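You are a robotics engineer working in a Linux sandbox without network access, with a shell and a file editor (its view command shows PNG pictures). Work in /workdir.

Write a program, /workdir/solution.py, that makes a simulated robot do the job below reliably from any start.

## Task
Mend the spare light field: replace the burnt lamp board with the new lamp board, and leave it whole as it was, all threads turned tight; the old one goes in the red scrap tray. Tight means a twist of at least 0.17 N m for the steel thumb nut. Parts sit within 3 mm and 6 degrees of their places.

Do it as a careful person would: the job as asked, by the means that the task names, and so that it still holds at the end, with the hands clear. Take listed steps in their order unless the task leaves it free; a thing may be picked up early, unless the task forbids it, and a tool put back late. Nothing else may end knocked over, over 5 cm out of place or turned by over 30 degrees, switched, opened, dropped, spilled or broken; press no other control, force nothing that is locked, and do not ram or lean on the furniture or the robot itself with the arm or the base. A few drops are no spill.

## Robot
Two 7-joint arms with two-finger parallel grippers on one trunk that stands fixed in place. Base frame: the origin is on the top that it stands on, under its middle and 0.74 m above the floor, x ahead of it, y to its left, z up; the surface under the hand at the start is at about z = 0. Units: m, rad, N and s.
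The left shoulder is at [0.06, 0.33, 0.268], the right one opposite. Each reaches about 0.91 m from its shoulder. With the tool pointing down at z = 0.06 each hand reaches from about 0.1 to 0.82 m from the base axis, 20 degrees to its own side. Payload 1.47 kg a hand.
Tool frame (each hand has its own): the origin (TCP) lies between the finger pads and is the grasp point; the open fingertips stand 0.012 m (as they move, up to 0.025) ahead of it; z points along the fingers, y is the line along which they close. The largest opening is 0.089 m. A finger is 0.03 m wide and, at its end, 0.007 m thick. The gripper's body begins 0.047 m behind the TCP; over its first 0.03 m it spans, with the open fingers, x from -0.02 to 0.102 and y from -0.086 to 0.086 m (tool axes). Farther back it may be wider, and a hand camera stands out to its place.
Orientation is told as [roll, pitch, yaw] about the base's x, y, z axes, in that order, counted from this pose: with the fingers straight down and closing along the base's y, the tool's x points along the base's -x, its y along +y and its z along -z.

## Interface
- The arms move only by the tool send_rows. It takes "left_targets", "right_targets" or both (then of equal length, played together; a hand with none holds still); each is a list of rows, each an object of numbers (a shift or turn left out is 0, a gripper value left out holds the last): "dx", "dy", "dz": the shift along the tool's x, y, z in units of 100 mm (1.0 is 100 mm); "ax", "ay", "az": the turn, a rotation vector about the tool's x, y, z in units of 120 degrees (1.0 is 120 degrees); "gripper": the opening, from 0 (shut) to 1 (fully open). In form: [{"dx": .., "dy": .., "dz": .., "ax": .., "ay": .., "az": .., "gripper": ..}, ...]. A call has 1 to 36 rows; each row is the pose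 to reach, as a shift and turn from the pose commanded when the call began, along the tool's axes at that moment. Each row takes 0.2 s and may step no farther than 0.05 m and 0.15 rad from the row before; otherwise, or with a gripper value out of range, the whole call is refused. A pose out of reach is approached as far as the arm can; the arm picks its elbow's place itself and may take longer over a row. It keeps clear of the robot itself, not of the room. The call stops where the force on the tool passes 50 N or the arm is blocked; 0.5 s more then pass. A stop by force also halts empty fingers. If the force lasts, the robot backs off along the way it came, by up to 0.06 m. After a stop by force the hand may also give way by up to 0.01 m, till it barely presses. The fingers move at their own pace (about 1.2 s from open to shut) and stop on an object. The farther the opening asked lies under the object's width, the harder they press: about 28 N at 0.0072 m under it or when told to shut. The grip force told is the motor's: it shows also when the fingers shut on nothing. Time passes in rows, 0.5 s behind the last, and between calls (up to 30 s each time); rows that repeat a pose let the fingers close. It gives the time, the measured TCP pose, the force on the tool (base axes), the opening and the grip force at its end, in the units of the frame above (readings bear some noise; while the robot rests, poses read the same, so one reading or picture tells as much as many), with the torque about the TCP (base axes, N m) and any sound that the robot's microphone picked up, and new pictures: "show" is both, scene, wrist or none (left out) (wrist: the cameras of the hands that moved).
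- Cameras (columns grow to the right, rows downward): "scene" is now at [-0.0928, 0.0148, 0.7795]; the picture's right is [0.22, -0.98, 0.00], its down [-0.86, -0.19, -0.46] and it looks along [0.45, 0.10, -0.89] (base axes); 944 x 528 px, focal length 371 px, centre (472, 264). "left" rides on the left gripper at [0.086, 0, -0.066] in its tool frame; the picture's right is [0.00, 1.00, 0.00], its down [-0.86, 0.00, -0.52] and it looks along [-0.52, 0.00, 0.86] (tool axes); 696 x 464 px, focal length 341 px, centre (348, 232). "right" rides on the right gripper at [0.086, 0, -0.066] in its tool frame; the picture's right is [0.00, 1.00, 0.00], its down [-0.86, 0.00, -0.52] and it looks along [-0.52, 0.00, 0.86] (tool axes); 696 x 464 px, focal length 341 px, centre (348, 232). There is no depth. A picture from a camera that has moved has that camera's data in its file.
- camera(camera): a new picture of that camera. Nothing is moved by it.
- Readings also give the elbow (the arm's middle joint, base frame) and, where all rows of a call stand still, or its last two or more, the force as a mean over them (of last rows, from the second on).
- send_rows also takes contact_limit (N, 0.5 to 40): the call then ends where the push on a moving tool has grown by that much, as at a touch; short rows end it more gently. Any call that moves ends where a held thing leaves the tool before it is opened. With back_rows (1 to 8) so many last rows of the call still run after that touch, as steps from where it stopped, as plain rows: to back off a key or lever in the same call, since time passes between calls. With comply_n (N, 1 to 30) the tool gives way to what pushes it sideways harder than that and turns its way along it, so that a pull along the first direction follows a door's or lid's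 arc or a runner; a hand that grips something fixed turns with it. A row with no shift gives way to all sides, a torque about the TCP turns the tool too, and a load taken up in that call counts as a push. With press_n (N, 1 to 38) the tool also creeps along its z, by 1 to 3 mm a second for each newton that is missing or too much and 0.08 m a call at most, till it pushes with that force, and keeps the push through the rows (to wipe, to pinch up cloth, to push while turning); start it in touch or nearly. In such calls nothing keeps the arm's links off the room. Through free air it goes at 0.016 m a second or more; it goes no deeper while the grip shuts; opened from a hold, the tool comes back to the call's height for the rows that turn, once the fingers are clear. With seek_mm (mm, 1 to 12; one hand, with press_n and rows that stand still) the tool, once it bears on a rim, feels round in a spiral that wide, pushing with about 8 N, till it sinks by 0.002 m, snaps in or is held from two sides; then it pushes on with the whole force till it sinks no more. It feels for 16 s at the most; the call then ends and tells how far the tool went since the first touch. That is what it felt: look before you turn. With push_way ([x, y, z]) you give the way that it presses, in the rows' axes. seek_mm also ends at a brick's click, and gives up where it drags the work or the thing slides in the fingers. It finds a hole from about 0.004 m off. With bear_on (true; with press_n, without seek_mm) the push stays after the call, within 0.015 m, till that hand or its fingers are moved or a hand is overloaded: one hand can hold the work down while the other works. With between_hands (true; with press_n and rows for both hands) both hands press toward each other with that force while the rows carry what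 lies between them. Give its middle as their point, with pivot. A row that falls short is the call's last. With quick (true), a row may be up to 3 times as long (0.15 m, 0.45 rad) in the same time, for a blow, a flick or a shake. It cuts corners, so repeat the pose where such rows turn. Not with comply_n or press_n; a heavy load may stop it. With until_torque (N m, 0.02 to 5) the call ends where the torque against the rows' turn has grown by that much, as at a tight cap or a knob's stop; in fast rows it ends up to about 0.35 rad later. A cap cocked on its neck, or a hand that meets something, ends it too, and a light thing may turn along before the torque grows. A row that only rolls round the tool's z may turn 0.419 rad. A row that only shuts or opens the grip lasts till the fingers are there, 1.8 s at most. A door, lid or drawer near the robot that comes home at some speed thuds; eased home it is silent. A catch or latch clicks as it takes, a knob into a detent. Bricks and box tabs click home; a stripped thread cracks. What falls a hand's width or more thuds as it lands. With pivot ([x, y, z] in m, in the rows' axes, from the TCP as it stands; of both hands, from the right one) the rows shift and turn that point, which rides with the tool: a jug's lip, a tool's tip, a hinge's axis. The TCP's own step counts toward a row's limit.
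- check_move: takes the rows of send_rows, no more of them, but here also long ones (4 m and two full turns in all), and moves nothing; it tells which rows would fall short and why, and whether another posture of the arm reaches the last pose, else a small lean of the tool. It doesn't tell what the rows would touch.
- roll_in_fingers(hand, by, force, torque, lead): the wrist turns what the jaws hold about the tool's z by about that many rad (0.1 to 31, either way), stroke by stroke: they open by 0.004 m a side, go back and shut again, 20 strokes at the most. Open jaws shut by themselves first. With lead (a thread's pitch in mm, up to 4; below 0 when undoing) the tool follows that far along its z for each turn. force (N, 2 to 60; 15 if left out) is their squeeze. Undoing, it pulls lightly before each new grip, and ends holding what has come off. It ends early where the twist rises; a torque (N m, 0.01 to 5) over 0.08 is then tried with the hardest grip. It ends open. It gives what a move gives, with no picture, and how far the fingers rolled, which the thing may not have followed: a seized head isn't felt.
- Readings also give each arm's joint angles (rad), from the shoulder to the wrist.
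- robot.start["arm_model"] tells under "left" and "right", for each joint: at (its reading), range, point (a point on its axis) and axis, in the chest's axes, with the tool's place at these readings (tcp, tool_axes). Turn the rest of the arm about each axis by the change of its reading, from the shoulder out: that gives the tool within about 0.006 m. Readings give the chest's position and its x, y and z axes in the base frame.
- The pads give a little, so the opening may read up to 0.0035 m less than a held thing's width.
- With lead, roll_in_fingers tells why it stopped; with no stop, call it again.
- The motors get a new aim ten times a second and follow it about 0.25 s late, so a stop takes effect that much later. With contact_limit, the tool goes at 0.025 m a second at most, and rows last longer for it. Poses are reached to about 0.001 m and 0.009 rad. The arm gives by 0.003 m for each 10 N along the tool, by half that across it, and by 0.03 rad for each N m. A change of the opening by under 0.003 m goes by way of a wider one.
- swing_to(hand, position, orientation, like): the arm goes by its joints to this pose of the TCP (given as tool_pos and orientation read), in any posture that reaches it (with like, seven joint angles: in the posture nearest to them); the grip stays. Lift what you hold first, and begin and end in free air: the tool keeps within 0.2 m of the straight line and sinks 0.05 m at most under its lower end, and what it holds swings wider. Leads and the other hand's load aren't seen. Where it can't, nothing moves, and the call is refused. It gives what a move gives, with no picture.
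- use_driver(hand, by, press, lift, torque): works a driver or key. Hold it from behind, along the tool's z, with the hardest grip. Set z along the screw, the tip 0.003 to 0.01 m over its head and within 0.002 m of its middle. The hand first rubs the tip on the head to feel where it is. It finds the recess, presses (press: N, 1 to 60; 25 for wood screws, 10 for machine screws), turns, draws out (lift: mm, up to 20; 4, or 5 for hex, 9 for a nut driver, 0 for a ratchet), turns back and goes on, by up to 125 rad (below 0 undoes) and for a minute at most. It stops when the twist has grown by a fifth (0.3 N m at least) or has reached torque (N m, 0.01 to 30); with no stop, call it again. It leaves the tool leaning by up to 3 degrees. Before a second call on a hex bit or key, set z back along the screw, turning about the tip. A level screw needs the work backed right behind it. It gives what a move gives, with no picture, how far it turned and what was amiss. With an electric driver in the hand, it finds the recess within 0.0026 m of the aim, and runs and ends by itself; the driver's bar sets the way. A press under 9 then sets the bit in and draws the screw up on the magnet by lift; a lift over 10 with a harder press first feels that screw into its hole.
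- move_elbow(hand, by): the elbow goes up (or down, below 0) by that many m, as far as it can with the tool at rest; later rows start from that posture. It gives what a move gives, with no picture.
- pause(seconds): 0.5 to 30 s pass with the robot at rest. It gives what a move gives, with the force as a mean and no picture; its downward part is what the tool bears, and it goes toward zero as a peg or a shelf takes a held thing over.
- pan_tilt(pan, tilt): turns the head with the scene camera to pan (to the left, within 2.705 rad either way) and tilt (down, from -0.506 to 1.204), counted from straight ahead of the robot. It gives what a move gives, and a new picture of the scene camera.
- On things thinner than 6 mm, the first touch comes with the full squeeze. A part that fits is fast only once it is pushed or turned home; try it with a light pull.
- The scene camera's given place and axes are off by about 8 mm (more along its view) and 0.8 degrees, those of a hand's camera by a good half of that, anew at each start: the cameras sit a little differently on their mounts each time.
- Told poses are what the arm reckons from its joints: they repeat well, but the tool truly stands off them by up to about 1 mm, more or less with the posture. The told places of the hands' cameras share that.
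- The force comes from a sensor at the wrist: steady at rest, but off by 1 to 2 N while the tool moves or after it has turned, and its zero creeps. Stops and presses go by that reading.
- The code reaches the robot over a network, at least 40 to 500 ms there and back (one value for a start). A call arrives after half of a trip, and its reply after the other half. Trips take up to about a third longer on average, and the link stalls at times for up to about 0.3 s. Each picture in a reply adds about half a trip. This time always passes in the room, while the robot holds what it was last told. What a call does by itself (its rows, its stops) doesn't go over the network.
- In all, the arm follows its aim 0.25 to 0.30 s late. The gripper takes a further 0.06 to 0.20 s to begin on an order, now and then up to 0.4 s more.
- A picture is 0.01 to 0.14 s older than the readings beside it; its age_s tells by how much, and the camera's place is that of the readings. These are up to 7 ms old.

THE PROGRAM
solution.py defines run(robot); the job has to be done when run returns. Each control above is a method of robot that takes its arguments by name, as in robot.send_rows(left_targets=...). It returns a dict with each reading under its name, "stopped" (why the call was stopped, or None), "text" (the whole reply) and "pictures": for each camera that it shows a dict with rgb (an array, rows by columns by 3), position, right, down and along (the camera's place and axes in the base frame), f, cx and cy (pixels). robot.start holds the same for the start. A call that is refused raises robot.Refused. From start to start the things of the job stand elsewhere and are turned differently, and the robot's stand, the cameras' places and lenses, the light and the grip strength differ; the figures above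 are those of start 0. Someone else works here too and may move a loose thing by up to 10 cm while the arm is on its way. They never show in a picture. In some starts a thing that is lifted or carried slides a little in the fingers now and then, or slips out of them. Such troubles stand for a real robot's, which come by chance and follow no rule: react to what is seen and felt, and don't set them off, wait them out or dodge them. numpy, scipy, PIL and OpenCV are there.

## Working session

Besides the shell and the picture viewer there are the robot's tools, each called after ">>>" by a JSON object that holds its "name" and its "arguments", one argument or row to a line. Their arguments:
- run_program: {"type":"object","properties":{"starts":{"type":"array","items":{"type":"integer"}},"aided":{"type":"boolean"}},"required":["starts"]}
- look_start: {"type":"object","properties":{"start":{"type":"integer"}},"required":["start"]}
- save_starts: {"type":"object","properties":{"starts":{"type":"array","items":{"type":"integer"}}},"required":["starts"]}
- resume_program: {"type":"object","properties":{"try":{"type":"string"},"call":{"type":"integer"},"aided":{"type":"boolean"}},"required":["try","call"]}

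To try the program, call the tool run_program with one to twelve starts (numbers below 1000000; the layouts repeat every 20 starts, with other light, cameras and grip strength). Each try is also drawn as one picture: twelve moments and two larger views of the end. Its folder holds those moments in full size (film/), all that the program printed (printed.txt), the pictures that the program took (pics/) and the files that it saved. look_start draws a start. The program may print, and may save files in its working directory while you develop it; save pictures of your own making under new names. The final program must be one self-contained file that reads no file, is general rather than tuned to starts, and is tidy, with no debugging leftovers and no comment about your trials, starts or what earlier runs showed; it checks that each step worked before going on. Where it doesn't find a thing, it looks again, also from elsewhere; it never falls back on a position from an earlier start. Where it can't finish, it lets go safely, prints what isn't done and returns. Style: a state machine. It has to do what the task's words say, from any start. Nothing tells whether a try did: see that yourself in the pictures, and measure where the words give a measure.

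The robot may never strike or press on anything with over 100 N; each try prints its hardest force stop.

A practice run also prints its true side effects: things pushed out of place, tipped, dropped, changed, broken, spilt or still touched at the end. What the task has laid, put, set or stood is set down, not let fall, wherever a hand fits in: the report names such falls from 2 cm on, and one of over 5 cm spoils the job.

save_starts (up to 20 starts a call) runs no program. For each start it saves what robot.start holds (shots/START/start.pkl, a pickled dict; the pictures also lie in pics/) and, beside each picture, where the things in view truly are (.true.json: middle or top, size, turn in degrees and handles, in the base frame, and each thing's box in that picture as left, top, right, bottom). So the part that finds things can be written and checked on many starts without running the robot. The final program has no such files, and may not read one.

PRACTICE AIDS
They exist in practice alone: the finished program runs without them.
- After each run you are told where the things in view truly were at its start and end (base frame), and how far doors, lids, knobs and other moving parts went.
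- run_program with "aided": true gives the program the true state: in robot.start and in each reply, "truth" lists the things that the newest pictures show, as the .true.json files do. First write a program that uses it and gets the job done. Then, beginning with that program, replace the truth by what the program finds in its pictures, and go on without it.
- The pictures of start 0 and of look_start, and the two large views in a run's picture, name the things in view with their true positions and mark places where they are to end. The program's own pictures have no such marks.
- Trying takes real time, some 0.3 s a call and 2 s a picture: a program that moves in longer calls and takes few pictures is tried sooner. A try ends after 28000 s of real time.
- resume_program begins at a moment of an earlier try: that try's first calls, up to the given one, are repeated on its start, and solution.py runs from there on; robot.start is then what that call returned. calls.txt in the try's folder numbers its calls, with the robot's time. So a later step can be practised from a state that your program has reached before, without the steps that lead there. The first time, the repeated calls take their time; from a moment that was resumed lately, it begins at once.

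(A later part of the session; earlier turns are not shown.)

View /workdir/pics/m0.png

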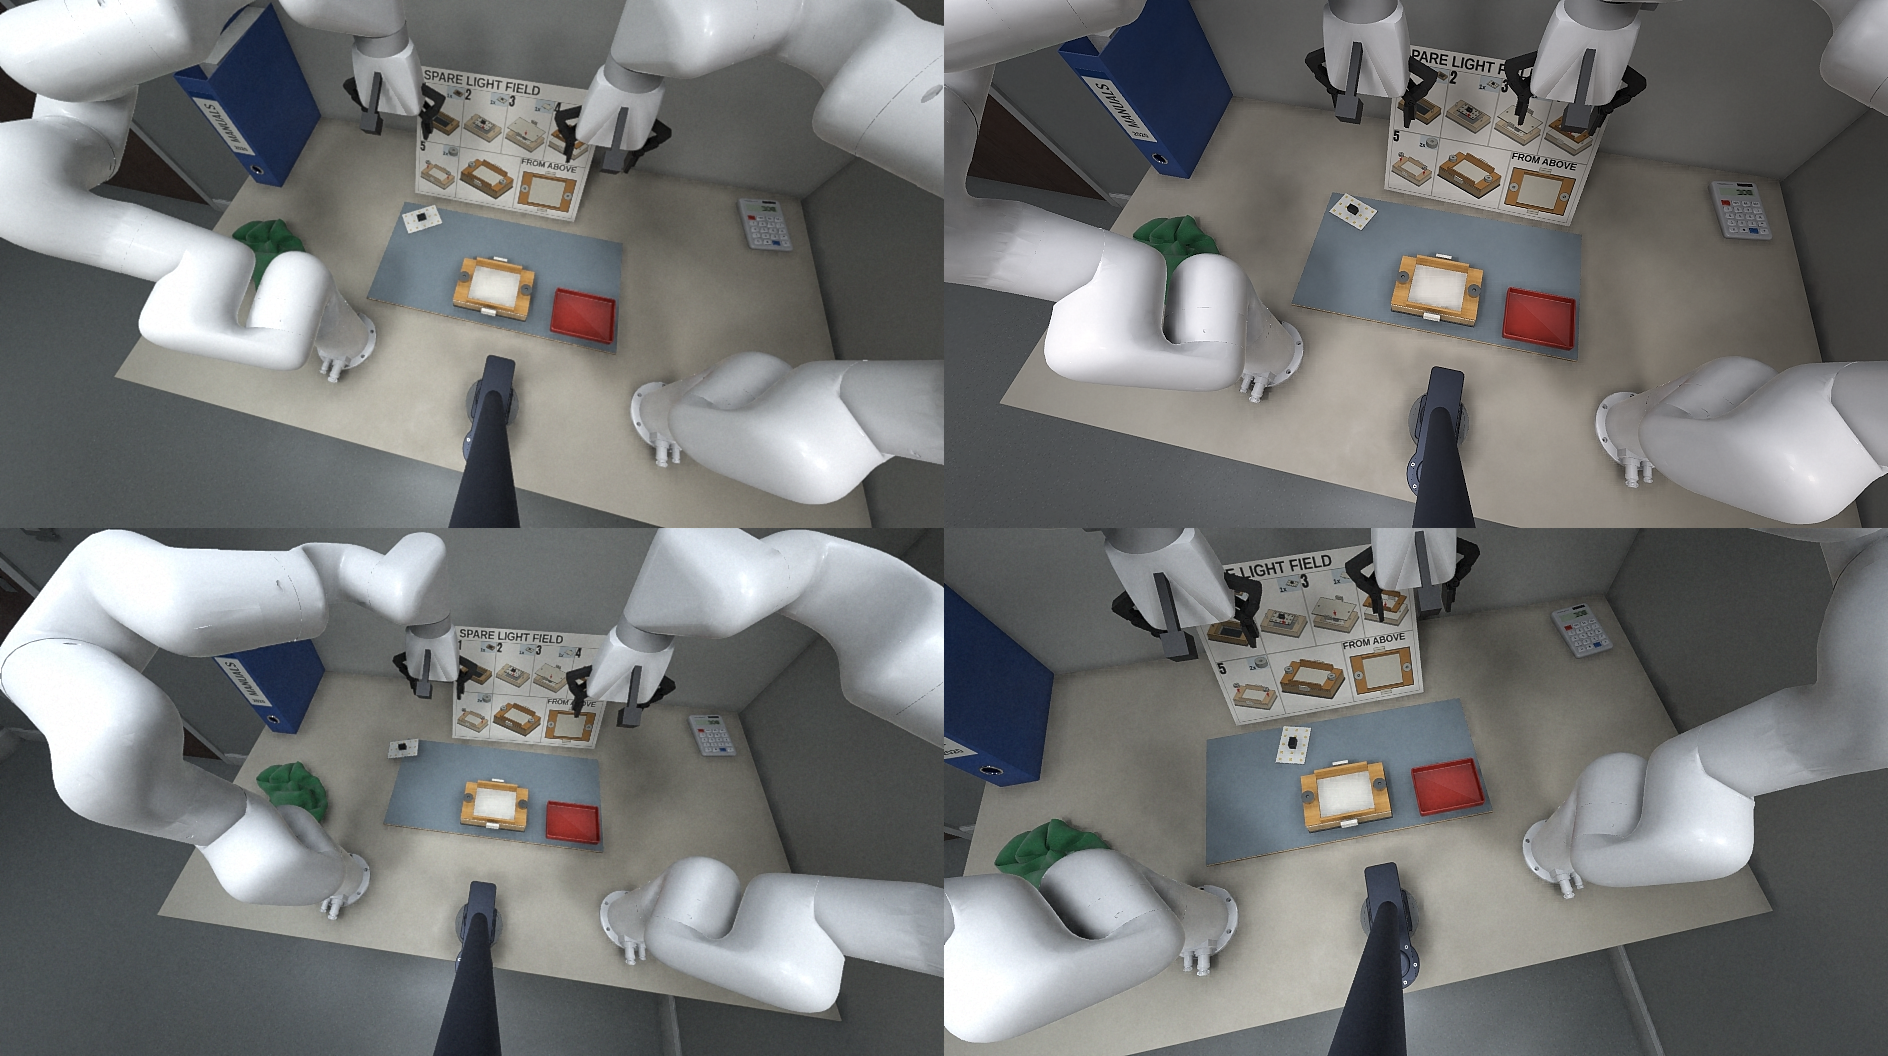

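```bash
mkdir -p /workdir/dev && cd /workdir && cat > dev/base.py <<'EOF'
import math, pickle
import numpy as np
import cv2
from scipy.spatial.transform import Rotation as Rot

R0 = np.diag([-1.0, 1.0, -1.0])

def ori(roll=0, pitch=0, yaw=0):
    return Rot.from_euler('xyz', [roll, pitch, yaw]).as_matrix() @ R0

class Arm:
    def __init__(s, robot, side):
        s.r, s.side = robot, side
        s.take(robot.start)
        s.cp, s.cR = s.p.copy(), s.R.copy()
    def take(s, rep):
        s.rep = rep
        k = s.side
        s.p = np.array(rep[k + '_tool_pos']); s.R = ori(*rep[k + '_orientation'])
        s.F = np.array(rep[k + '_contact_force']); s.T = np.array(rep[k + '_torque'])
        s.w = rep[k + '_grip_width']; s.gf = rep[k + '_grasp_force']
        return rep
    def go(s, p=None, R=None, grip=None, step=0.04, astep=0.14, hold=0, **kw):
        p = s.cp if p is None else np.array(p, float)
        R = s.cR if R is None else R
        while True:
            d = s.cR.T @ (p - s.cp); rv = Rot.from_matrix(s.cR.T @ R).as_rotvec()
            n = max(1, math.ceil(np.linalg.norm(d) / step), math.ceil(np.linalg.norm(rv) / astep))
            m = min(n, 36 - hold)
            rows = []
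            for i in list(range(1, m + 1)) + [m] * hold:
                a = d * i / n * 10; b = rv * i / n / (2 * math.pi / 3)
                row = dict(dx=a[0], dy=a[1], dz=a[2], ax=b[0], ay=b[1], az=b[2])
                row = {k: float(v) for k, v in row.items()}
                if grip is not None: row['gripper'] = float(min(1, max(0, grip / 0.089)))
                rows.append(row)
            rep = s.take(s.r.send_rows(**{s.side + '_targets': rows}, **kw))
            s.cp = s.cp + s.cR @ (d * m / n); s.cR = s.cR @ Rot.from_rotvec(rv * m / n).as_matrix()
            if rep['stopped'] or 'press_n' in kw:
                s.sync()
                return rep
            if m == n: return rep
    def sync(s):
        s.cp, s.cR = s.p.copy(), s.R.copy()
    def log(s, tag=''):
        print(tag, s.side, 't', s.rep['time_s'], 'p', s.p.round(4), 'cmd', s.cp.round(4), 'o', s.rep[s.side + '_orientation'], 'F', s.F, 'T', s.T, 'w', s.w, 'gf', s.gf, 'stop', s.rep['stopped'])
    def shot(s, name):
        rep = s.r.camera(camera=s.side)
        pickle.dump(dict(pic=rep['pictures'][s.side], p=s.p, R=s.R, w=s.w, truth=rep.get('truth')), open(name + '.pkl', 'wb'))
        return rep
EOF
cat > dev/e1.py <<'EOF'

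def run(robot):
    L, Rr = Arm(robot, 'left'), Arm(robot, 'right')
    print(robot.start.get('truth'))
    Rr.go([0.33, -0.33, 0.3], ori()); Rr.log()
    c = np.array([0.238, 0.045, 0])
    L.go([0.40, 0.1, 0.25], ori(0, -0.5, 0)); L.log(); L.shot('leaf')
    L.go(c + [0, 0, 0.16], ori()); L.log(); r = L.shot('a'); print(r['text']); print(r.keys()); print(L.rep['text'])
    L.go(c + [0, 0, 0.10], ori()); L.log(); L.shot('b')
    L.go(c + [0.05, 0, 0.12], ori(0, 0.5, 0)); L.log(); L.shot('c')
    L.go(c + [0, 0.0, 0.11], ori(0, 0, -math.pi / 2)); L.log(); L.shot('d'); print(L.rep['left_joint angles'])
    L.go(c + [0, 0.068, 0.09], ori(0, 0, -math.pi / 2)); L.log(); L.shot('e')
    L.go(c + [0, 0.12, 0.09], ori(0, 0, -math.pi / 2)); L.log()
    L.go(c + [0, 0.12, 0.04], ori(0, 0, -math.pi / 2)); L.log(); L.shot('f')
    L.go(c + [0, 0.12, 0.12], ori(0, 0, -math.pi / 2)); L.log()
    L.go([0.394, 0.263, 0.12], ori()); L.log()
    L.go([0.394, 0.263, 0.06], ori()); L.log(); L.shot('g')
    L.go([0.394, 0.263, 0.06], ori(0, 0, math.radians(-56))); L.log(); L.shot('h')
    L.go([0.394, 0.263, 0.2], ori()); L.log()
EOF
cat dev/base.py dev/e1.py > solution.py
```

```text
(no output)
```

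>>> {"name": "run_program", "arguments": {
  "starts": [0],
  "aided": true
}}

```text
start 0: the program ran to its end; ended at 30 s after 23 calls; force stops 0; side effects: none; picture: runs/002_start0/film.png
truly, at the start (base frame, m): light field housing middle [0.238, 0.045, 0.036], turned -90.0 degrees; new lamp board middle [0.394, 0.263, 0.018], turned -56.0 degrees; opal pane middle [0.238, 0.045, 0.049], turned -90.0 degrees; wooden field frame middle [0.238, 0.045, 0.054], turned -90.0 degrees; steel thumb nut middle [0.238, 0.113, 0.057], turned -90.0 degrees; steel thumb nut middle [0.238, -0.023, 0.057], turned -90.0 degrees; scrap tray top [0.225, -0.155, 0.013], turned 90.0 degrees; light field leaflet middle [0.573, 0.098, 0.133], turned -90.0 degrees; red scrap tray middle [0.225, -0.155, 0.02], turned -90.0 degrees; repair kit board middle [0.3, 0.045, 0.005], turned -90.0 degrees
truly, at the end (base frame, m): light field housing middle [0.238, 0.045, 0.036], turned -90.0 degrees; new lamp board middle [0.394, 0.263, 0.018], turned -56.0 degrees; opal pane middle [0.238, 0.045, 0.049], turned -90.0 degrees; wooden field frame middle [0.238, 0.045, 0.054], turned -90.0 degrees; steel thumb nut middle [0.238, 0.113, 0.057], turned -90.0 degrees; steel thumb nut middle [0.238, -0.023, 0.057], turned -90.0 degrees; scrap tray top [0.225, -0.155, 0.013], turned 90.0 degrees; light field leaflet middle [0.573, 0.098, 0.133], turned -90.0 degrees; repair kit board middle [0.3, 0.045, 0.005], turned -90.0 degrees; red scrap tray middle [0.225, -0.155, 0.02], turned -90.0 degrees; green cloth middle [0.208, 0.582, 0.019], its own corners [[0.246, 0.64, 0.001], [0.308, 0.604, 0.003], [0.142, 0.559, 0.001], [0.177, 0.652, 0.003]], 24% lying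 open
 0.0456, 0.1601]
left_orientation: [0.003, 0.0, 0.004]
left_contact_force: [0.3, 0.2, 0.1]
left_torque: [-0.01, 0.04, -0.01]
left_grip_width: 0.0888
left_grasp_force: 0.1
left_joint angles: [1.752, -0.482, -0.716, 2.597, -0.382, 0.96, -1.815]
left_elbow: [0.1121, 0.4229, 0.5461]
right_tool_pos: [0.3299, -0.3292, 0.3]
right_orientation: [0.0, 0.0, -0.002]
right_contact_force: [0.0, 0.1, 0.1]
right_torque: [-0.02, 0.0, 0.0]
right_grip_width: 0.0888
right_grasp_force: 0.0
right_joint angles: [0.571, -0.808, -0.391, 2.44, -0.281, 1.475, -2.819]
right_elbow: [-0.0788, -0.443, 0.506]
left joints allow a turn about the tool's z of: [1.745, -5.236]
chest position: [0.0001, 0.0, 0.2681]
chest axes: [[1.0, 0.0, 0.0], [0.0, 1.0, 0.0], [0.0, 0.0, 1.0]]
head pan, tilt: [0.218, 1.089]
 left t 8.2 p [0.2383 0.0454 0.101 ] cmd [0.238 0.045 0.1  ] o [0.003, 0.001, 0.004] F [0.2 0.  0.2] T [0.   0.03 0.  ] w 0.0888 gf 0.1 stop None
 left t 10.3 p [0.2877 0.045  0.12  ] cmd [0.288 0.045 0.12 ] o [-0.003, 0.498, -0.005] F [-0.6  0.1 -0.5] T [-0.01 -0.03  0.  ] w 0.0888 gf 0.1 stop None
 left t 13.9 p [0.2378 0.0455 0.11  ] cmd [0.238 0.045 0.11 ] o [0.0, -0.004, -1.578] F [ 0.5  0.8 -0.2] T [-0.1   0.12  0.01] w 0.0888 gf 0.0 stop None
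[2.243, -0.731, -1.237, 2.623, -0.845, 1.0, -3.065]
 left t 15.6 p [0.2373 0.113  0.0901] cmd [0.238 0.113 0.09 ] o [-0.002, -0.005, -1.574] F [0.1 0.3 0.2] T [-0.03  0.07  0.02] w 0.0888 gf 0.0 stop None
 left t 17.2 p [0.2375 0.1642 0.0905] cmd [0.238 0.165 0.09 ] o [-0.002, -0.007, -1.576] F [0.  0.5 0.2] T [-0.06  0.06  0.02] w 0.0888 gf 0.1 stop None
 left t 18.5 p [0.2373 0.1661 0.0397] cmd [0.238 0.165 0.04 ] o [-0.004, 0.0, -1.576] F [0.2 0.5 0.3] T [-0.07  0.09  0.02] w 0.0888 gf 0.1 stop None
 left t 20.4 p [0.2373 0.1647 0.12  ] cmd [0.238 0.165 0.12 ] o [0.0, -0.005, -1.575] F [ 0.5  0.5 -0.1] T [-0.06  0.12  0.01] w 0.0888 gf 0.1 stop None
 left t 23.6 p [0.394  0.2635 0.1198] cmd [0.394 0.263 0.12 ] o [0.002, 0.0, -0.002] F [-0.1  0.2 -0.1] T [-0.03 -0.02  0.01] w 0.0888 gf 0.0 stop None
 left t 24.8 p [0.3935 0.2634 0.0603] cmd [0.394 0.263 0.06 ] o [0.002, 0.0, -0.003] F [0.1 0.2 0.1] T [-0.02  0.02  0.01] w 0.0888 gf 0.1 stop None
 left t 27.6 p [0.394  0.2629 0.0602] cmd [0.394 0.263 0.06 ] o [-0.003, 0.0, -0.979] F [0.6 0.5 0.1] T [-0.07  0.13  0.02] w 0.0888 gf 0.0 stop None
 left t 30.3 p [0.3938 0.2628 0.2006] cmd [0.394 0.263 0.2  ] o [-0.003, 0.002, 0.0] F [ 0.2  0.1 -0.2] T [-0.01  0.02  0.  ] w 0.0888 gf 0.0 stop None
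```

```bash
cd /workdir && ls -R runs | head -60; head -c 5000 runs/002_start0/printed.txt | tail -c 3400; cat runs/002_start0/calls.txt | cut -c1-200 | head -8; cat > dev/mont.py <<'EOF'
import sys, pickle, numpy as np
from PIL import Image
def load(f):
    if f.endswith('.pkl'): return Image.fromarray(pickle.load(open(f,'rb'))['pic']['rgb'])
    return Image.open(f).convert('RGB')
out, cols = sys.argv[1], int(sys.argv[2])
ims=[load(f) for f in sys.argv[3:]]
w,h=max(i.size[0] for i in ims),max(i.size[1] for i in ims)
W=Image.new('RGB',(w*cols,h*((len(ims)+cols-1)//cols)))
for k,i in enumerate(ims): W.paste(i,((k%cols)*w,(k//cols)*h))
W.save(out)
EOF
cd runs/002_start0; python3 ../../dev/mont.py /workdir/pics/a.png 2 $(find . -name leaf.pkl) $(find . -name b.pkl) $(find . -name c.pkl) $(find . -name e.pkl) $(find . -name f.pkl) $(find . -name h.pkl)
```

```text
runs:
002_start0

runs/002_start0:
a.pkl
b.pkl
c.pkl
calls.txt
d.pkl
e.pkl
f.pkl
film
film.png
g.pkl
h.pkl
leaf.pkl
pics
printed.txt
solution.py

runs/002_start0/film:
00_0s.png
01_0s.png
02_7s.png
03_7s.png
04_14s.png
05_14s.png
06_20s.png
07_20s.png
08_28s.png
09_28s.png
10_30s.png
11_30s.png

runs/002_start0/pics:
000_left.json
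000_left.png
000_right.json
000_right.png
000_scene.json
000_scene.png
003_left.json
003_left.png
006_left.json
006_left.png
008_left.json
008_left.png
010_left.json
010_left.png
013_left.json
013_left.png
015_left.json
015_left.png
018_left.json
018_left.png
023_left.json
023_left.png
026_left.json
026_left.png
.265], 'yaw': -90.0, 'tilt': 0, 'foot_top_z': [0.0, 0.265]}, {'name': 'red scrap tray', 'centre': [0.225, -0.155, 0.02], 'size': [0.13, 0.1, 0.022], 'yaw': -90.0, 'tilt': 0, 'foot_top_z': [0.009, 0.031]}, {'name': 'repair kit board', 'centre': [0.3, 0.045, 0.005], 'size': [0.56, 0.28, 0.009], 'yaw': -90.0, 'tilt': 0, 'foot_top_z': [0.0, 0.009]}]
 right t 2.3 p [ 0.3297 -0.3297  0.2998] cmd [ 0.33 -0.33  0.3 ] o [0.002, 0.0, -0.002] F [-0.1  0.1  0.3] T [-0.02 -0.01  0.  ] w 0.0888 gf 0.1 stop None
 left t 4.1 p [0.3997 0.0997 0.2502] cmd [0.4  0.1  0.25] o [0.009, -0.496, -0.003] F [0.2 0.3 0.2] T [-0.04  0.04 -0.03] w 0.0888 gf 0.0 stop None
 left t 6.6 p [0.2374 0.0456 0.1601] cmd [0.238 0.045 0.16 ] o [0.003, 0.0, 0.004] F [0.3 0.2 0.1] T [-0.01  0.04 -0.01] w 0.0888 gf 0.1 stop None
taken
dict_keys(['stopped', 'text', 'taken', 'truth', 'pictures'])
time_s: 6.6
left_tool_pos: [0.2374, 0.0456, 0.1601]
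left_orientation: [0.003, 0.0, 0.004]
left_contact_force: [0.3, 0.2, 0.1]
left_torque: [-0.01, 0.04, -0.01]
left_grip_width: 0.0888
left_grasp_force: 0.1
left_joint angles: [1.752, -0.482, -0.716, 2.597, -0.382, 0.96, -1.815]
left_elbow: [0.1121, 0.4229, 0.5461]
right_tool_pos: [0.3299, -0.3292, 0.3]
right_orientation: [0.0, 0.0, -0.002]
right_contact_force: [0.0, 0.1, 0.1]
right_torque: [-0.02, 0.0, 0.0]
right_grip_width: 0.0888
right_grasp_force: 0.0
right_joint angles: [0.571, -0.808, -0.391, 2.44, -0.281, 1.475, -2.819]
right_elbow: [-0.0788, -0.443, 0.506]
left joints allow a turn about the tool's z of: [1.745, -5.236]
chest position: [0.0001, 0.0, 0.2681]
chest axes: [[1.0, 0.0, 0.0], [0.0, 1.0, 0.0], [0.0, 0.0, 1.0]]
head pan, tilt: [0.218, 1.089]
 left t 8.2 p [0.2383 0.0454 0.101 ] cmd [0.238 0.045 0.1  ] o [0.003, 0.001, 0.004] F [0.2 0.  0.2] T [0.   0.03 0.  ] w 0.0888 gf 0.1 stop None
 left t 10.3 p [0.2877 0.045  0.12  ] cmd [0.288 0.045 0.12 ] o [-0.003, 0.498, -0.005] F [-0.6  0.1 -0.5] T [-0.01 -0.03  0.  ] w 0.0888 gf 0.1 stop None
 left t 13.9 p [0.2378 0.0455 0.11  ] cmd [0.238 0.045 0.11 ] o [0.0, -0.004, -1.578] F [ 0.5  0.8 -0.2] T [-0.1   0.12  0.01] w 0.0888 gf 0.0 stop None
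[2.243, -0.731, -1.237, 2.623, -0.845, 1.0, -3.065]
 left t 15.6 p [0.2373 0.113  0.0901] cmd [0.238 0.113 0.09 ] o [-0.002, -0.005, -1.574] F [0.1 0.3 0.2] T [-0.03  0.07  0.02] w 0.0888 gf 0.0 stop None
 left t 17.2 p [0.2375 0.1642 0.0905] cmd [0.238 0.165 0.09 ] o [-0.002, -0.007, -1.576] F [0.  0.5 0.2] T [-0.06  0.06  0.02] w 0.0888 gf 0.1 stop None
 left t 18.5 p [0.2373 0.1661 0.0397] cmd [0.238 0.165 0.04 ] o [-0.004, 0.0, -1.576] F [0.2 0.5 0.3] T [-0.07  0.09  0.02] w 0.0888 gf 0.1 stop None
 left t 20.4 p [0.2373 0.1647 0.12  ] cmd [0.238 0.165 0.12 ] o [0.0, -0.005, -1.575] F [ 0.5  0.5 -0.1] T [-0.06  0.12  0.01] w 0.0888 gf 0.1 stop None
 left t 23.6 p [0.394  0.2635 0.1198] cmd [0.394 0.263 0.12 ] o [0.002, 0.0, -0.002] F [-0.1  0.2 -0.1] T [-0.03 -0.02  0.01] w 0.0888 gf 0.0 stop None
 left t 24.8 p [0.3935 0.2634 0.0603] cmd [0.394 0.263 0.06 ] o [0.002, 0.0, -0.003] F [0.1 0.2 0.1] T [-0.02  0.02  0.01] w 0.0888 gf 0.1 stop None
 left t 27.6 p [0.394  0.2629 0.0602] cmd [0.394 0.263 0.06 ] o [-0.003, 0.0, -0.979] F [0.6 0.5 0.1] T [-0.07  0.13  0.02] w 0.0888 gf 0.0 stop None
 left t 30.3 p [0.3938 0.2628 0.2006] cmd [0.394 0.263 0.2  ] o [-0.003, 0.002, 0.0] F [ 0.2  0.1 -0.2] T [-0.01  0.02  0.  ] w 0.0888 gf 0.0 stop None
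1 2.3 s send_rows
2 4.1 s send_rows
3 4.4 s camera
4 6.6 s send_rows
5 6.8 s camera
6 8.2 s send_rows
7 8.5 s camera
8 10.3 s send_rows
```

View /workdir/pics/a.png

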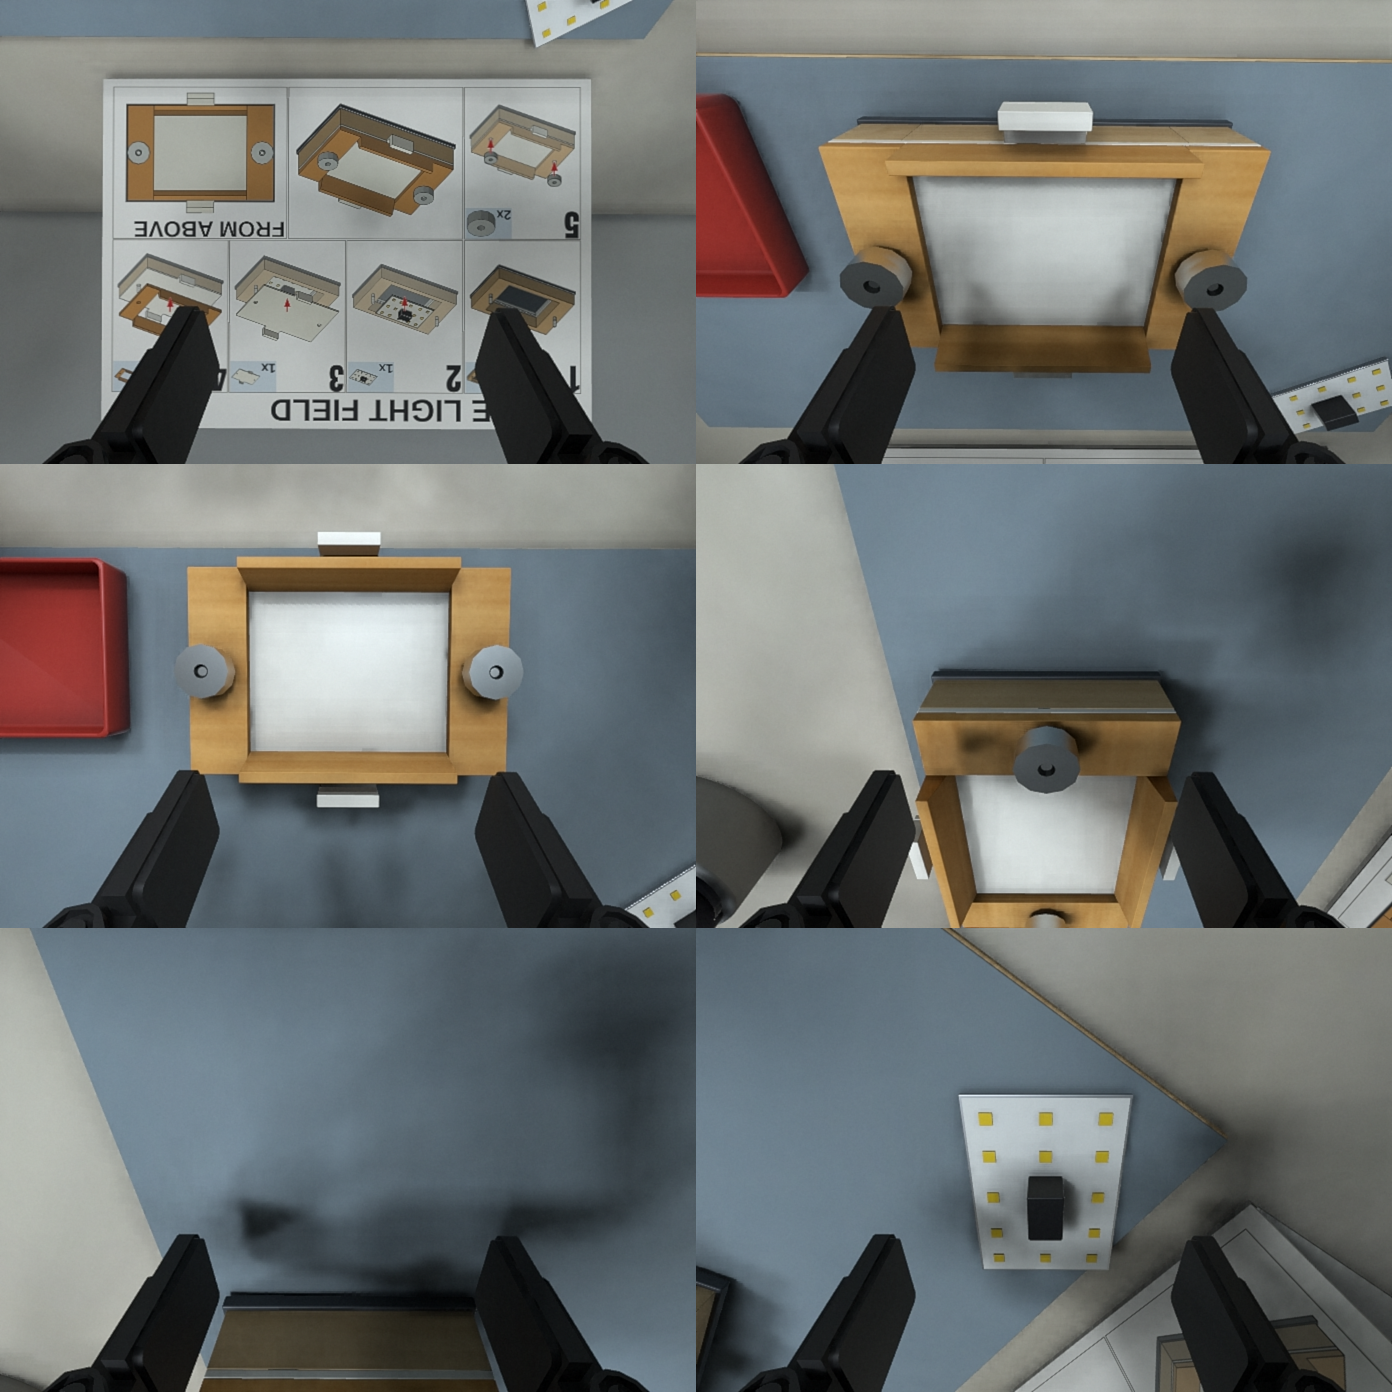

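```bash
cd /workdir && python3 -c "
import pickle
from PIL import Image
im=Image.fromarray(pickle.load(open('runs/002_start0/leaf.pkl','rb'))['pic']['rgb']).crop((100,75,595,430)).rotate(180)
im.resize((im.size[0]*3,im.size[1]*3),Image.LANCZOS).save('pics/a.png')
"
```

```text
(no output)
```

View /workdir/pics/a.png

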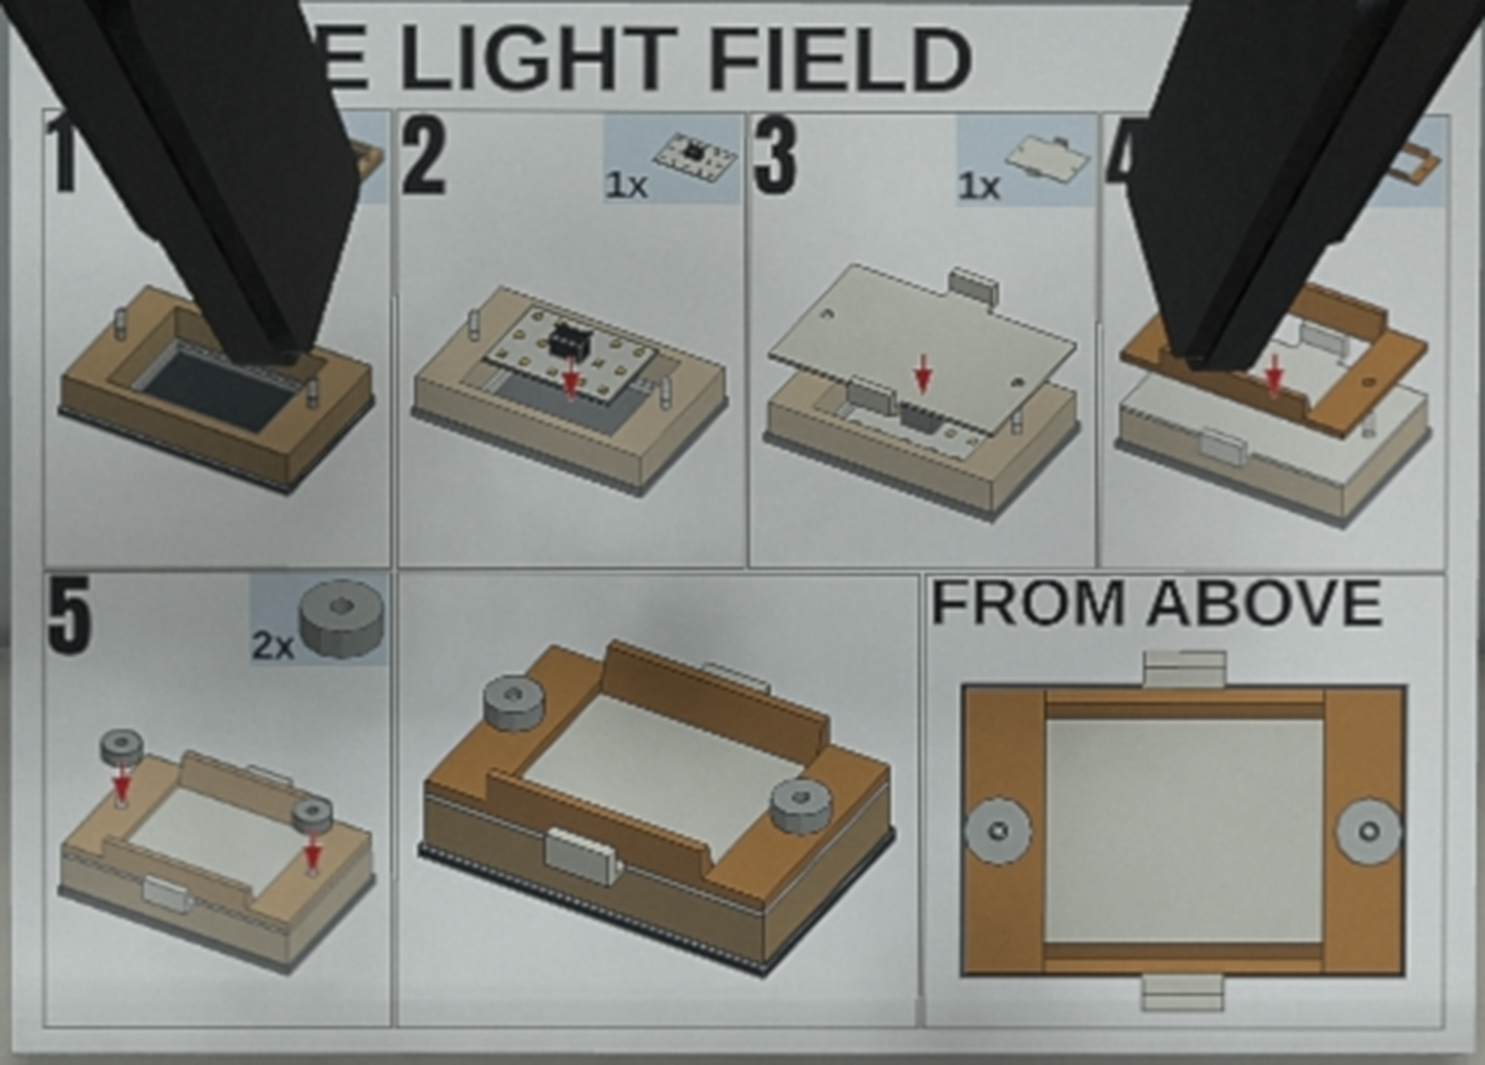

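```bash
cd /workdir && cat >> dev/base.py <<'EOF'

def extra(rep):
    known = ('tool_pos', 'orientation', 'contact_force', '_torque', 'grip_width', 'grasp_force', 'joint angles', 'elbow', 'chest', 'head pan', 'time_s', 'text', 'pictures', 'truth', 'joints allow')
    return {k: v for k, v in rep.items() if not any(n in k for n in known)}

def truth(rep, *names):
    for t in rep.get('truth') or []:
        if any(n in t['name'] for n in names): print('    TRUE', t['name'], t.get('centre'), t.get('yaw'), t.get('tilt'), t.get('foot_top_z'), {k: v for k, v in t.items() if k not in ('name', 'centre', 'yaw', 'tilt', 'foot_top_z', 'size', 'box')})
EOF
cat > dev/e2.py <<'EOF'

def run(robot):
    L, Rr = Arm(robot, 'left'), Arm(robot, 'right')
    Rr.go([0.30, -0.45, 0.3], ori()); Rr.log()
    c = np.array([0.238, 0.045, 0])
    Y = ori(0, 0, math.pi / 2)
    L.go(c + [0, 0.19, 0.12], Y, grip=0.024); L.log()
    L.go(c + [0, 0.19, 0.042], Y, grip=0.024, hold=2); L.log()
    L.go(c + [0, 0.19, 0.025], Y, step=0.001, contact_limit=3); L.log('touch kit'); print(extra(L.rep))
    L.go(c + [0, 0.19, 0.11], Y, grip=0.04); L.log()
    L.go(c + [0, 0.068, 0.11], Y, hold=2); L.log(); L.shot('a')
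    L.go(c + [0, 0.068, 0.078], Y, contact_limit=5); L.log(); L.shot('b'); print(L.rep['left_joint angles'])
    for i in range(8):
        r = L.take(robot.roll_in_fingers(hand='left', by=-6.28, lead=-1.0)); L.sync(); L.log('roll'); print(extra(r))
        truth(L.shot('r%d' % i), 'nut', 'housing')
        if L.w < 0.027: break
EOF
cat dev/base.py dev/e2.py > solution.py
```

```text
(no output)
```

>>> {"name": "run_program", "arguments": {
  "starts": [0],
  "aided": true
}}

```text
start 0: the program ran to its end; ended at 234 s after 23 calls; force stops 0; side effects: frame nut is still touched; picture: runs/003_start0/film.png
truly, at the start (base frame, m): light field housing middle [0.238, 0.045, 0.036], turned -90.0 degrees; new lamp board middle [0.394, 0.263, 0.018], turned -56.0 degrees; opal pane middle [0.238, 0.045, 0.049], turned -90.0 degrees; wooden field frame middle [0.238, 0.045, 0.054], turned -90.0 degrees; steel thumb nut middle [0.238, 0.113, 0.057], turned -90.0 degrees; steel thumb nut middle [0.238, -0.023, 0.057], turned -90.0 degrees; scrap tray top [0.225, -0.155, 0.013], turned 90.0 degrees; light field leaflet middle [0.573, 0.098, 0.133], turned -90.0 degrees; red scrap tray middle [0.225, -0.155, 0.02], turned -90.0 degrees; repair kit board middle [0.3, 0.045, 0.005], turned -90.0 degrees
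truly, at the end (base frame, m): light field housing middle [0.238, 0.045, 0.036], turned -90.0 degrees; new lamp board middle [0.394, 0.263, 0.018], turned -56.0 degrees; opal pane middle [0.238, 0.045, 0.049], turned -90.0 degrees; wooden field frame middle [0.238, 0.045, 0.054], turned -90.0 degrees; steel thumb nut middle [0.238, 0.113, 0.068], turned 147.0 degrees; steel thumb nut middle [0.238, -0.023, 0.057], turned -90.0 degrees; scrap tray top [0.225, -0.155, 0.013], turned 90.0 degrees; repair kit board middle [0.3, 0.045, 0.005], turned -90.0 degrees; red scrap tray middle [0.225, -0.155, 0.02], turned -90.0 degrees; light field leaflet middle [0.573, 0.098, 0.133], turned -90.0 degrees; calculator middle [0.575, -0.575, 0.01], turned -82.0 degrees
 T [0.03 0.03 0.  ] w 0.0379 gf 0.0 stop None
{'stopped': None, 'left_mean force': [0.07, -0.2, -0.03], 'right_mean force': [-0.08, 0.16, -0.17], 'fingers rolled': -6.283, 'strokes': 3}
    TRUE light field housing [0.238, 0.045, 0.036] -90.0 0 [0.009, 0.062] {}
    TRUE steel thumb nut [0.238, 0.113, 0.06] -90.0 0 [0.053, 0.067] {}
    TRUE steel thumb nut [0.238, -0.023, 0.057] -90.0 0 [0.05, 0.064] {}
roll left t 146.6 p [0.2378 0.1132 0.0819] cmd [0.2378 0.1132 0.0819] o [-0.021, -0.011, -1.572] F [ 0.1 -0.4  0.2] T [0.06 0.02 0.  ] w 0.0379 gf 0.0 stop None
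{'stopped': None, 'left_mean force': [0.26, -0.4, 0.0], 'right_mean force': [-0.07, -0.04, -0.08], 'fingers rolled': -6.283, 'strokes': 3}
    TRUE light field housing [0.238, 0.045, 0.036] -90.0 0 [0.009, 0.062] {}
    TRUE steel thumb nut [0.238, 0.113, 0.061] -91.0 0 [0.054, 0.068] {}
    TRUE steel thumb nut [0.238, -0.023, 0.057] -90.0 0 [0.05, 0.064] {}
roll left t 180.4 p [0.2377 0.1133 0.0833] cmd [0.2377 0.1133 0.0833] o [-0.012, -0.014, -1.578] F [ 0.  -0.5  0.1] T [0.07 0.   0.  ] w 0.0379 gf 0.1 stop None
{'stopped': None, 'left_mean force': [0.13, -0.4, 0.1], 'right_mean force': [-0.05, 0.13, -0.14], 'fingers rolled': -6.283, 'strokes': 3}
    TRUE light field housing [0.238, 0.045, 0.036] -90.0 0 [0.009, 0.062] {}
    TRUE steel thumb nut [0.238, 0.113, 0.062] -92.0 0 [0.055, 0.069] {}
    TRUE steel thumb nut [0.238, -0.023, 0.057] -90.0 0 [0.05, 0.064] {}
roll left t 214.8 p [0.2377 0.1139 0.0836] cmd [0.2377 0.1139 0.0836] o [-0.009, -0.021, -1.581] F [ 0.  -0.1  0.1] T [0.02 0.01 0.01] w 0.0379 gf 0.1 stop None
{'stopped': None, 'left_mean force': [0.19, -0.31, 0.16], 'right_mean force': [0.08, -0.15, -0.17], 'fingers rolled': -6.283, 'strokes': 3}
    TRUE light field housing [0.238, 0.045, 0.036] -90.0 0 [0.009, 0.062] {}
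    TRUE steel thumb nut [0.238, 0.113, 0.063] -93.0 0 [0.056, 0.07] {}
    TRUE steel thumb nut [0.238, -0.023, 0.057] -90.0 0 [0.05, 0.064] {}
roll left t 233.6 p [0.238  0.1133 0.0889] cmd [0.238  0.1133 0.0889] o [-0.023, -0.002, -0.534] F [ 0.4 -0.3 -0.2] T [0.05 0.11 0.01] w 0.0247 gf 27.8 stop it has come off its thread and is still held
{'stopped': 'it has come off its thread and is still held', 'fingers rolled': -4.189, 'strokes': 2}
    TRUE light field housing [0.238, 0.045, 0.036] -90.0 0 [0.009, 0.062] {}
    TRUE steel thumb nut [0.238, 0.113, 0.068] 147.0 2 [0.06, 0.076] {}
    TRUE steel thumb nut [0.238, -0.023, 0.057] -90.0 0 [0.05, 0.064] {}
```

```bash
cd /workdir; grep -v "TRUE\|^{" runs/003_start0/printed.txt | cut -c1-220 | head -12; grep -A1 "touch kit" runs/003_start0/printed.txt | tail -1; cd runs/003_start0;  python3 ../../dev/mont.py /workdir/pics/a.png 2 b.pkl r7.pkl
```

```text
 right t 3.6 p [ 0.3006 -0.4496  0.301 ] cmd [ 0.3  -0.45  0.3 ] o [0.0, 0.0, -0.002] F [-0.1  0.1  0. ] T [-0.01 -0.01  0.  ] w 0.0888 gf 0.1 stop None
 left t 6.8 p [0.2383 0.2355 0.1198] cmd [0.238 0.235 0.12 ] o [0.002, 0.0, 1.573] F [-0.2 -0.4  0.1] T [ 0.06 -0.08 -0.01] w 0.0235 gf 0.0 stop None
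 left t 8.4 p [0.2375 0.2353 0.0421] cmd [0.238 0.235 0.042] o [0.001, 0.0, 1.569] F [ 0.  -0.2  0. ] T [ 0.04 -0.06 -0.01] w 0.0235 gf 0.0 stop None
touch kit left t 11.4 p [0.238  0.2348 0.0341] cmd [0.238  0.2348 0.0341] o [0.001, 0.0, 1.569] F [-0.2  0.1  0.5] T [-0.02 -0.02  0.  ] w 0.0235 gf 0.1 stop stopped in row 11 (left hand): the force on the tool changed b
 left t 12.6 p [0.2372 0.235  0.1093] cmd [0.238 0.235 0.11 ] o [-0.002, 0.002, 1.571] F [-0.1  0.  -0.2] T [-0.01 -0.01  0.  ] w 0.0396 gf 0.0 stop None
 left t 14.7 p [0.2375 0.1132 0.1095] cmd [0.238 0.113 0.11 ] o [0.0, 0.0, 1.569] F [-0.1  0.1 -0.2] T [-0.02 -0.02  0.  ] w 0.0396 gf 0.1 stop None
 left t 17.2 p [0.2378 0.1134 0.0778] cmd [0.238 0.113 0.078] o [0.002, 0.0, 1.571] F [ 0.  -0.3  0. ] T [ 0.04 -0.01  0.  ] w 0.0396 gf 0.0 stop None
[1.208, -0.386, -0.375, 2.89, -0.236, 0.628, -0.52]
roll left t 43.3 p [0.2377 0.1129 0.0792] cmd [0.2377 0.1129 0.0792] o [-0.01, 0.004, -1.571] F [ 0.  -0.1 -0.1] T [ 0.01 -0.01  0.  ] w 0.0379 gf 0.2 stop None
roll left t 77.8 p [0.2382 0.1133 0.0803] cmd [0.2382 0.1133 0.0803] o [-0.025, 0.001, -1.571] F [ 0.2  0.  -0.2] T [0.   0.02 0.  ] w 0.0379 gf 0.1 stop None
roll left t 112.2 p [0.2382 0.113  0.0813] cmd [0.2382 0.113  0.0813] o [-0.023, -0.005, -1.569] F [ 0.2 -0.2  0. ] T [0.03 0.03 0.  ] w 0.0379 gf 0.0 stop None
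roll left t 146.6 p [0.2378 0.1132 0.0819] cmd [0.2378 0.1132 0.0819] o [-0.021, -0.011, -1.572] F [ 0.1 -0.4  0.2] T [0.06 0.02 0.  ] w 0.0379 gf 0.0 stop None
{'stopped': "stopped in row 11 (left hand): the force on the tool changed by as much as was asked; the commanded pose now lies on the row's line, as far along as the tool got", 'stopped in row 11 (left hand)': "the force on the tool changed by as much as was asked; the commanded pose now lies on the row's line, as far along as the tool got"}Traceback (most recent call last):
  File "/workdir/runs/003_start0/../../dev/mont.py", line 7, in <module>
    ims=[load(f) for f in sys.argv[3:]]
         ~~~~^^^
  File "/workdir/runs/003_start0/../../dev/mont.py", line 4, in load
    if f.endswith('.pkl'): return Image.fromarray(pickle.load(open(f,'rb'))['pic']['rgb'])
                                                              ~~~~^^^^^^^^
FileNotFoundError: [Errno 2] No such file or directory: 'r7.pkl'
```

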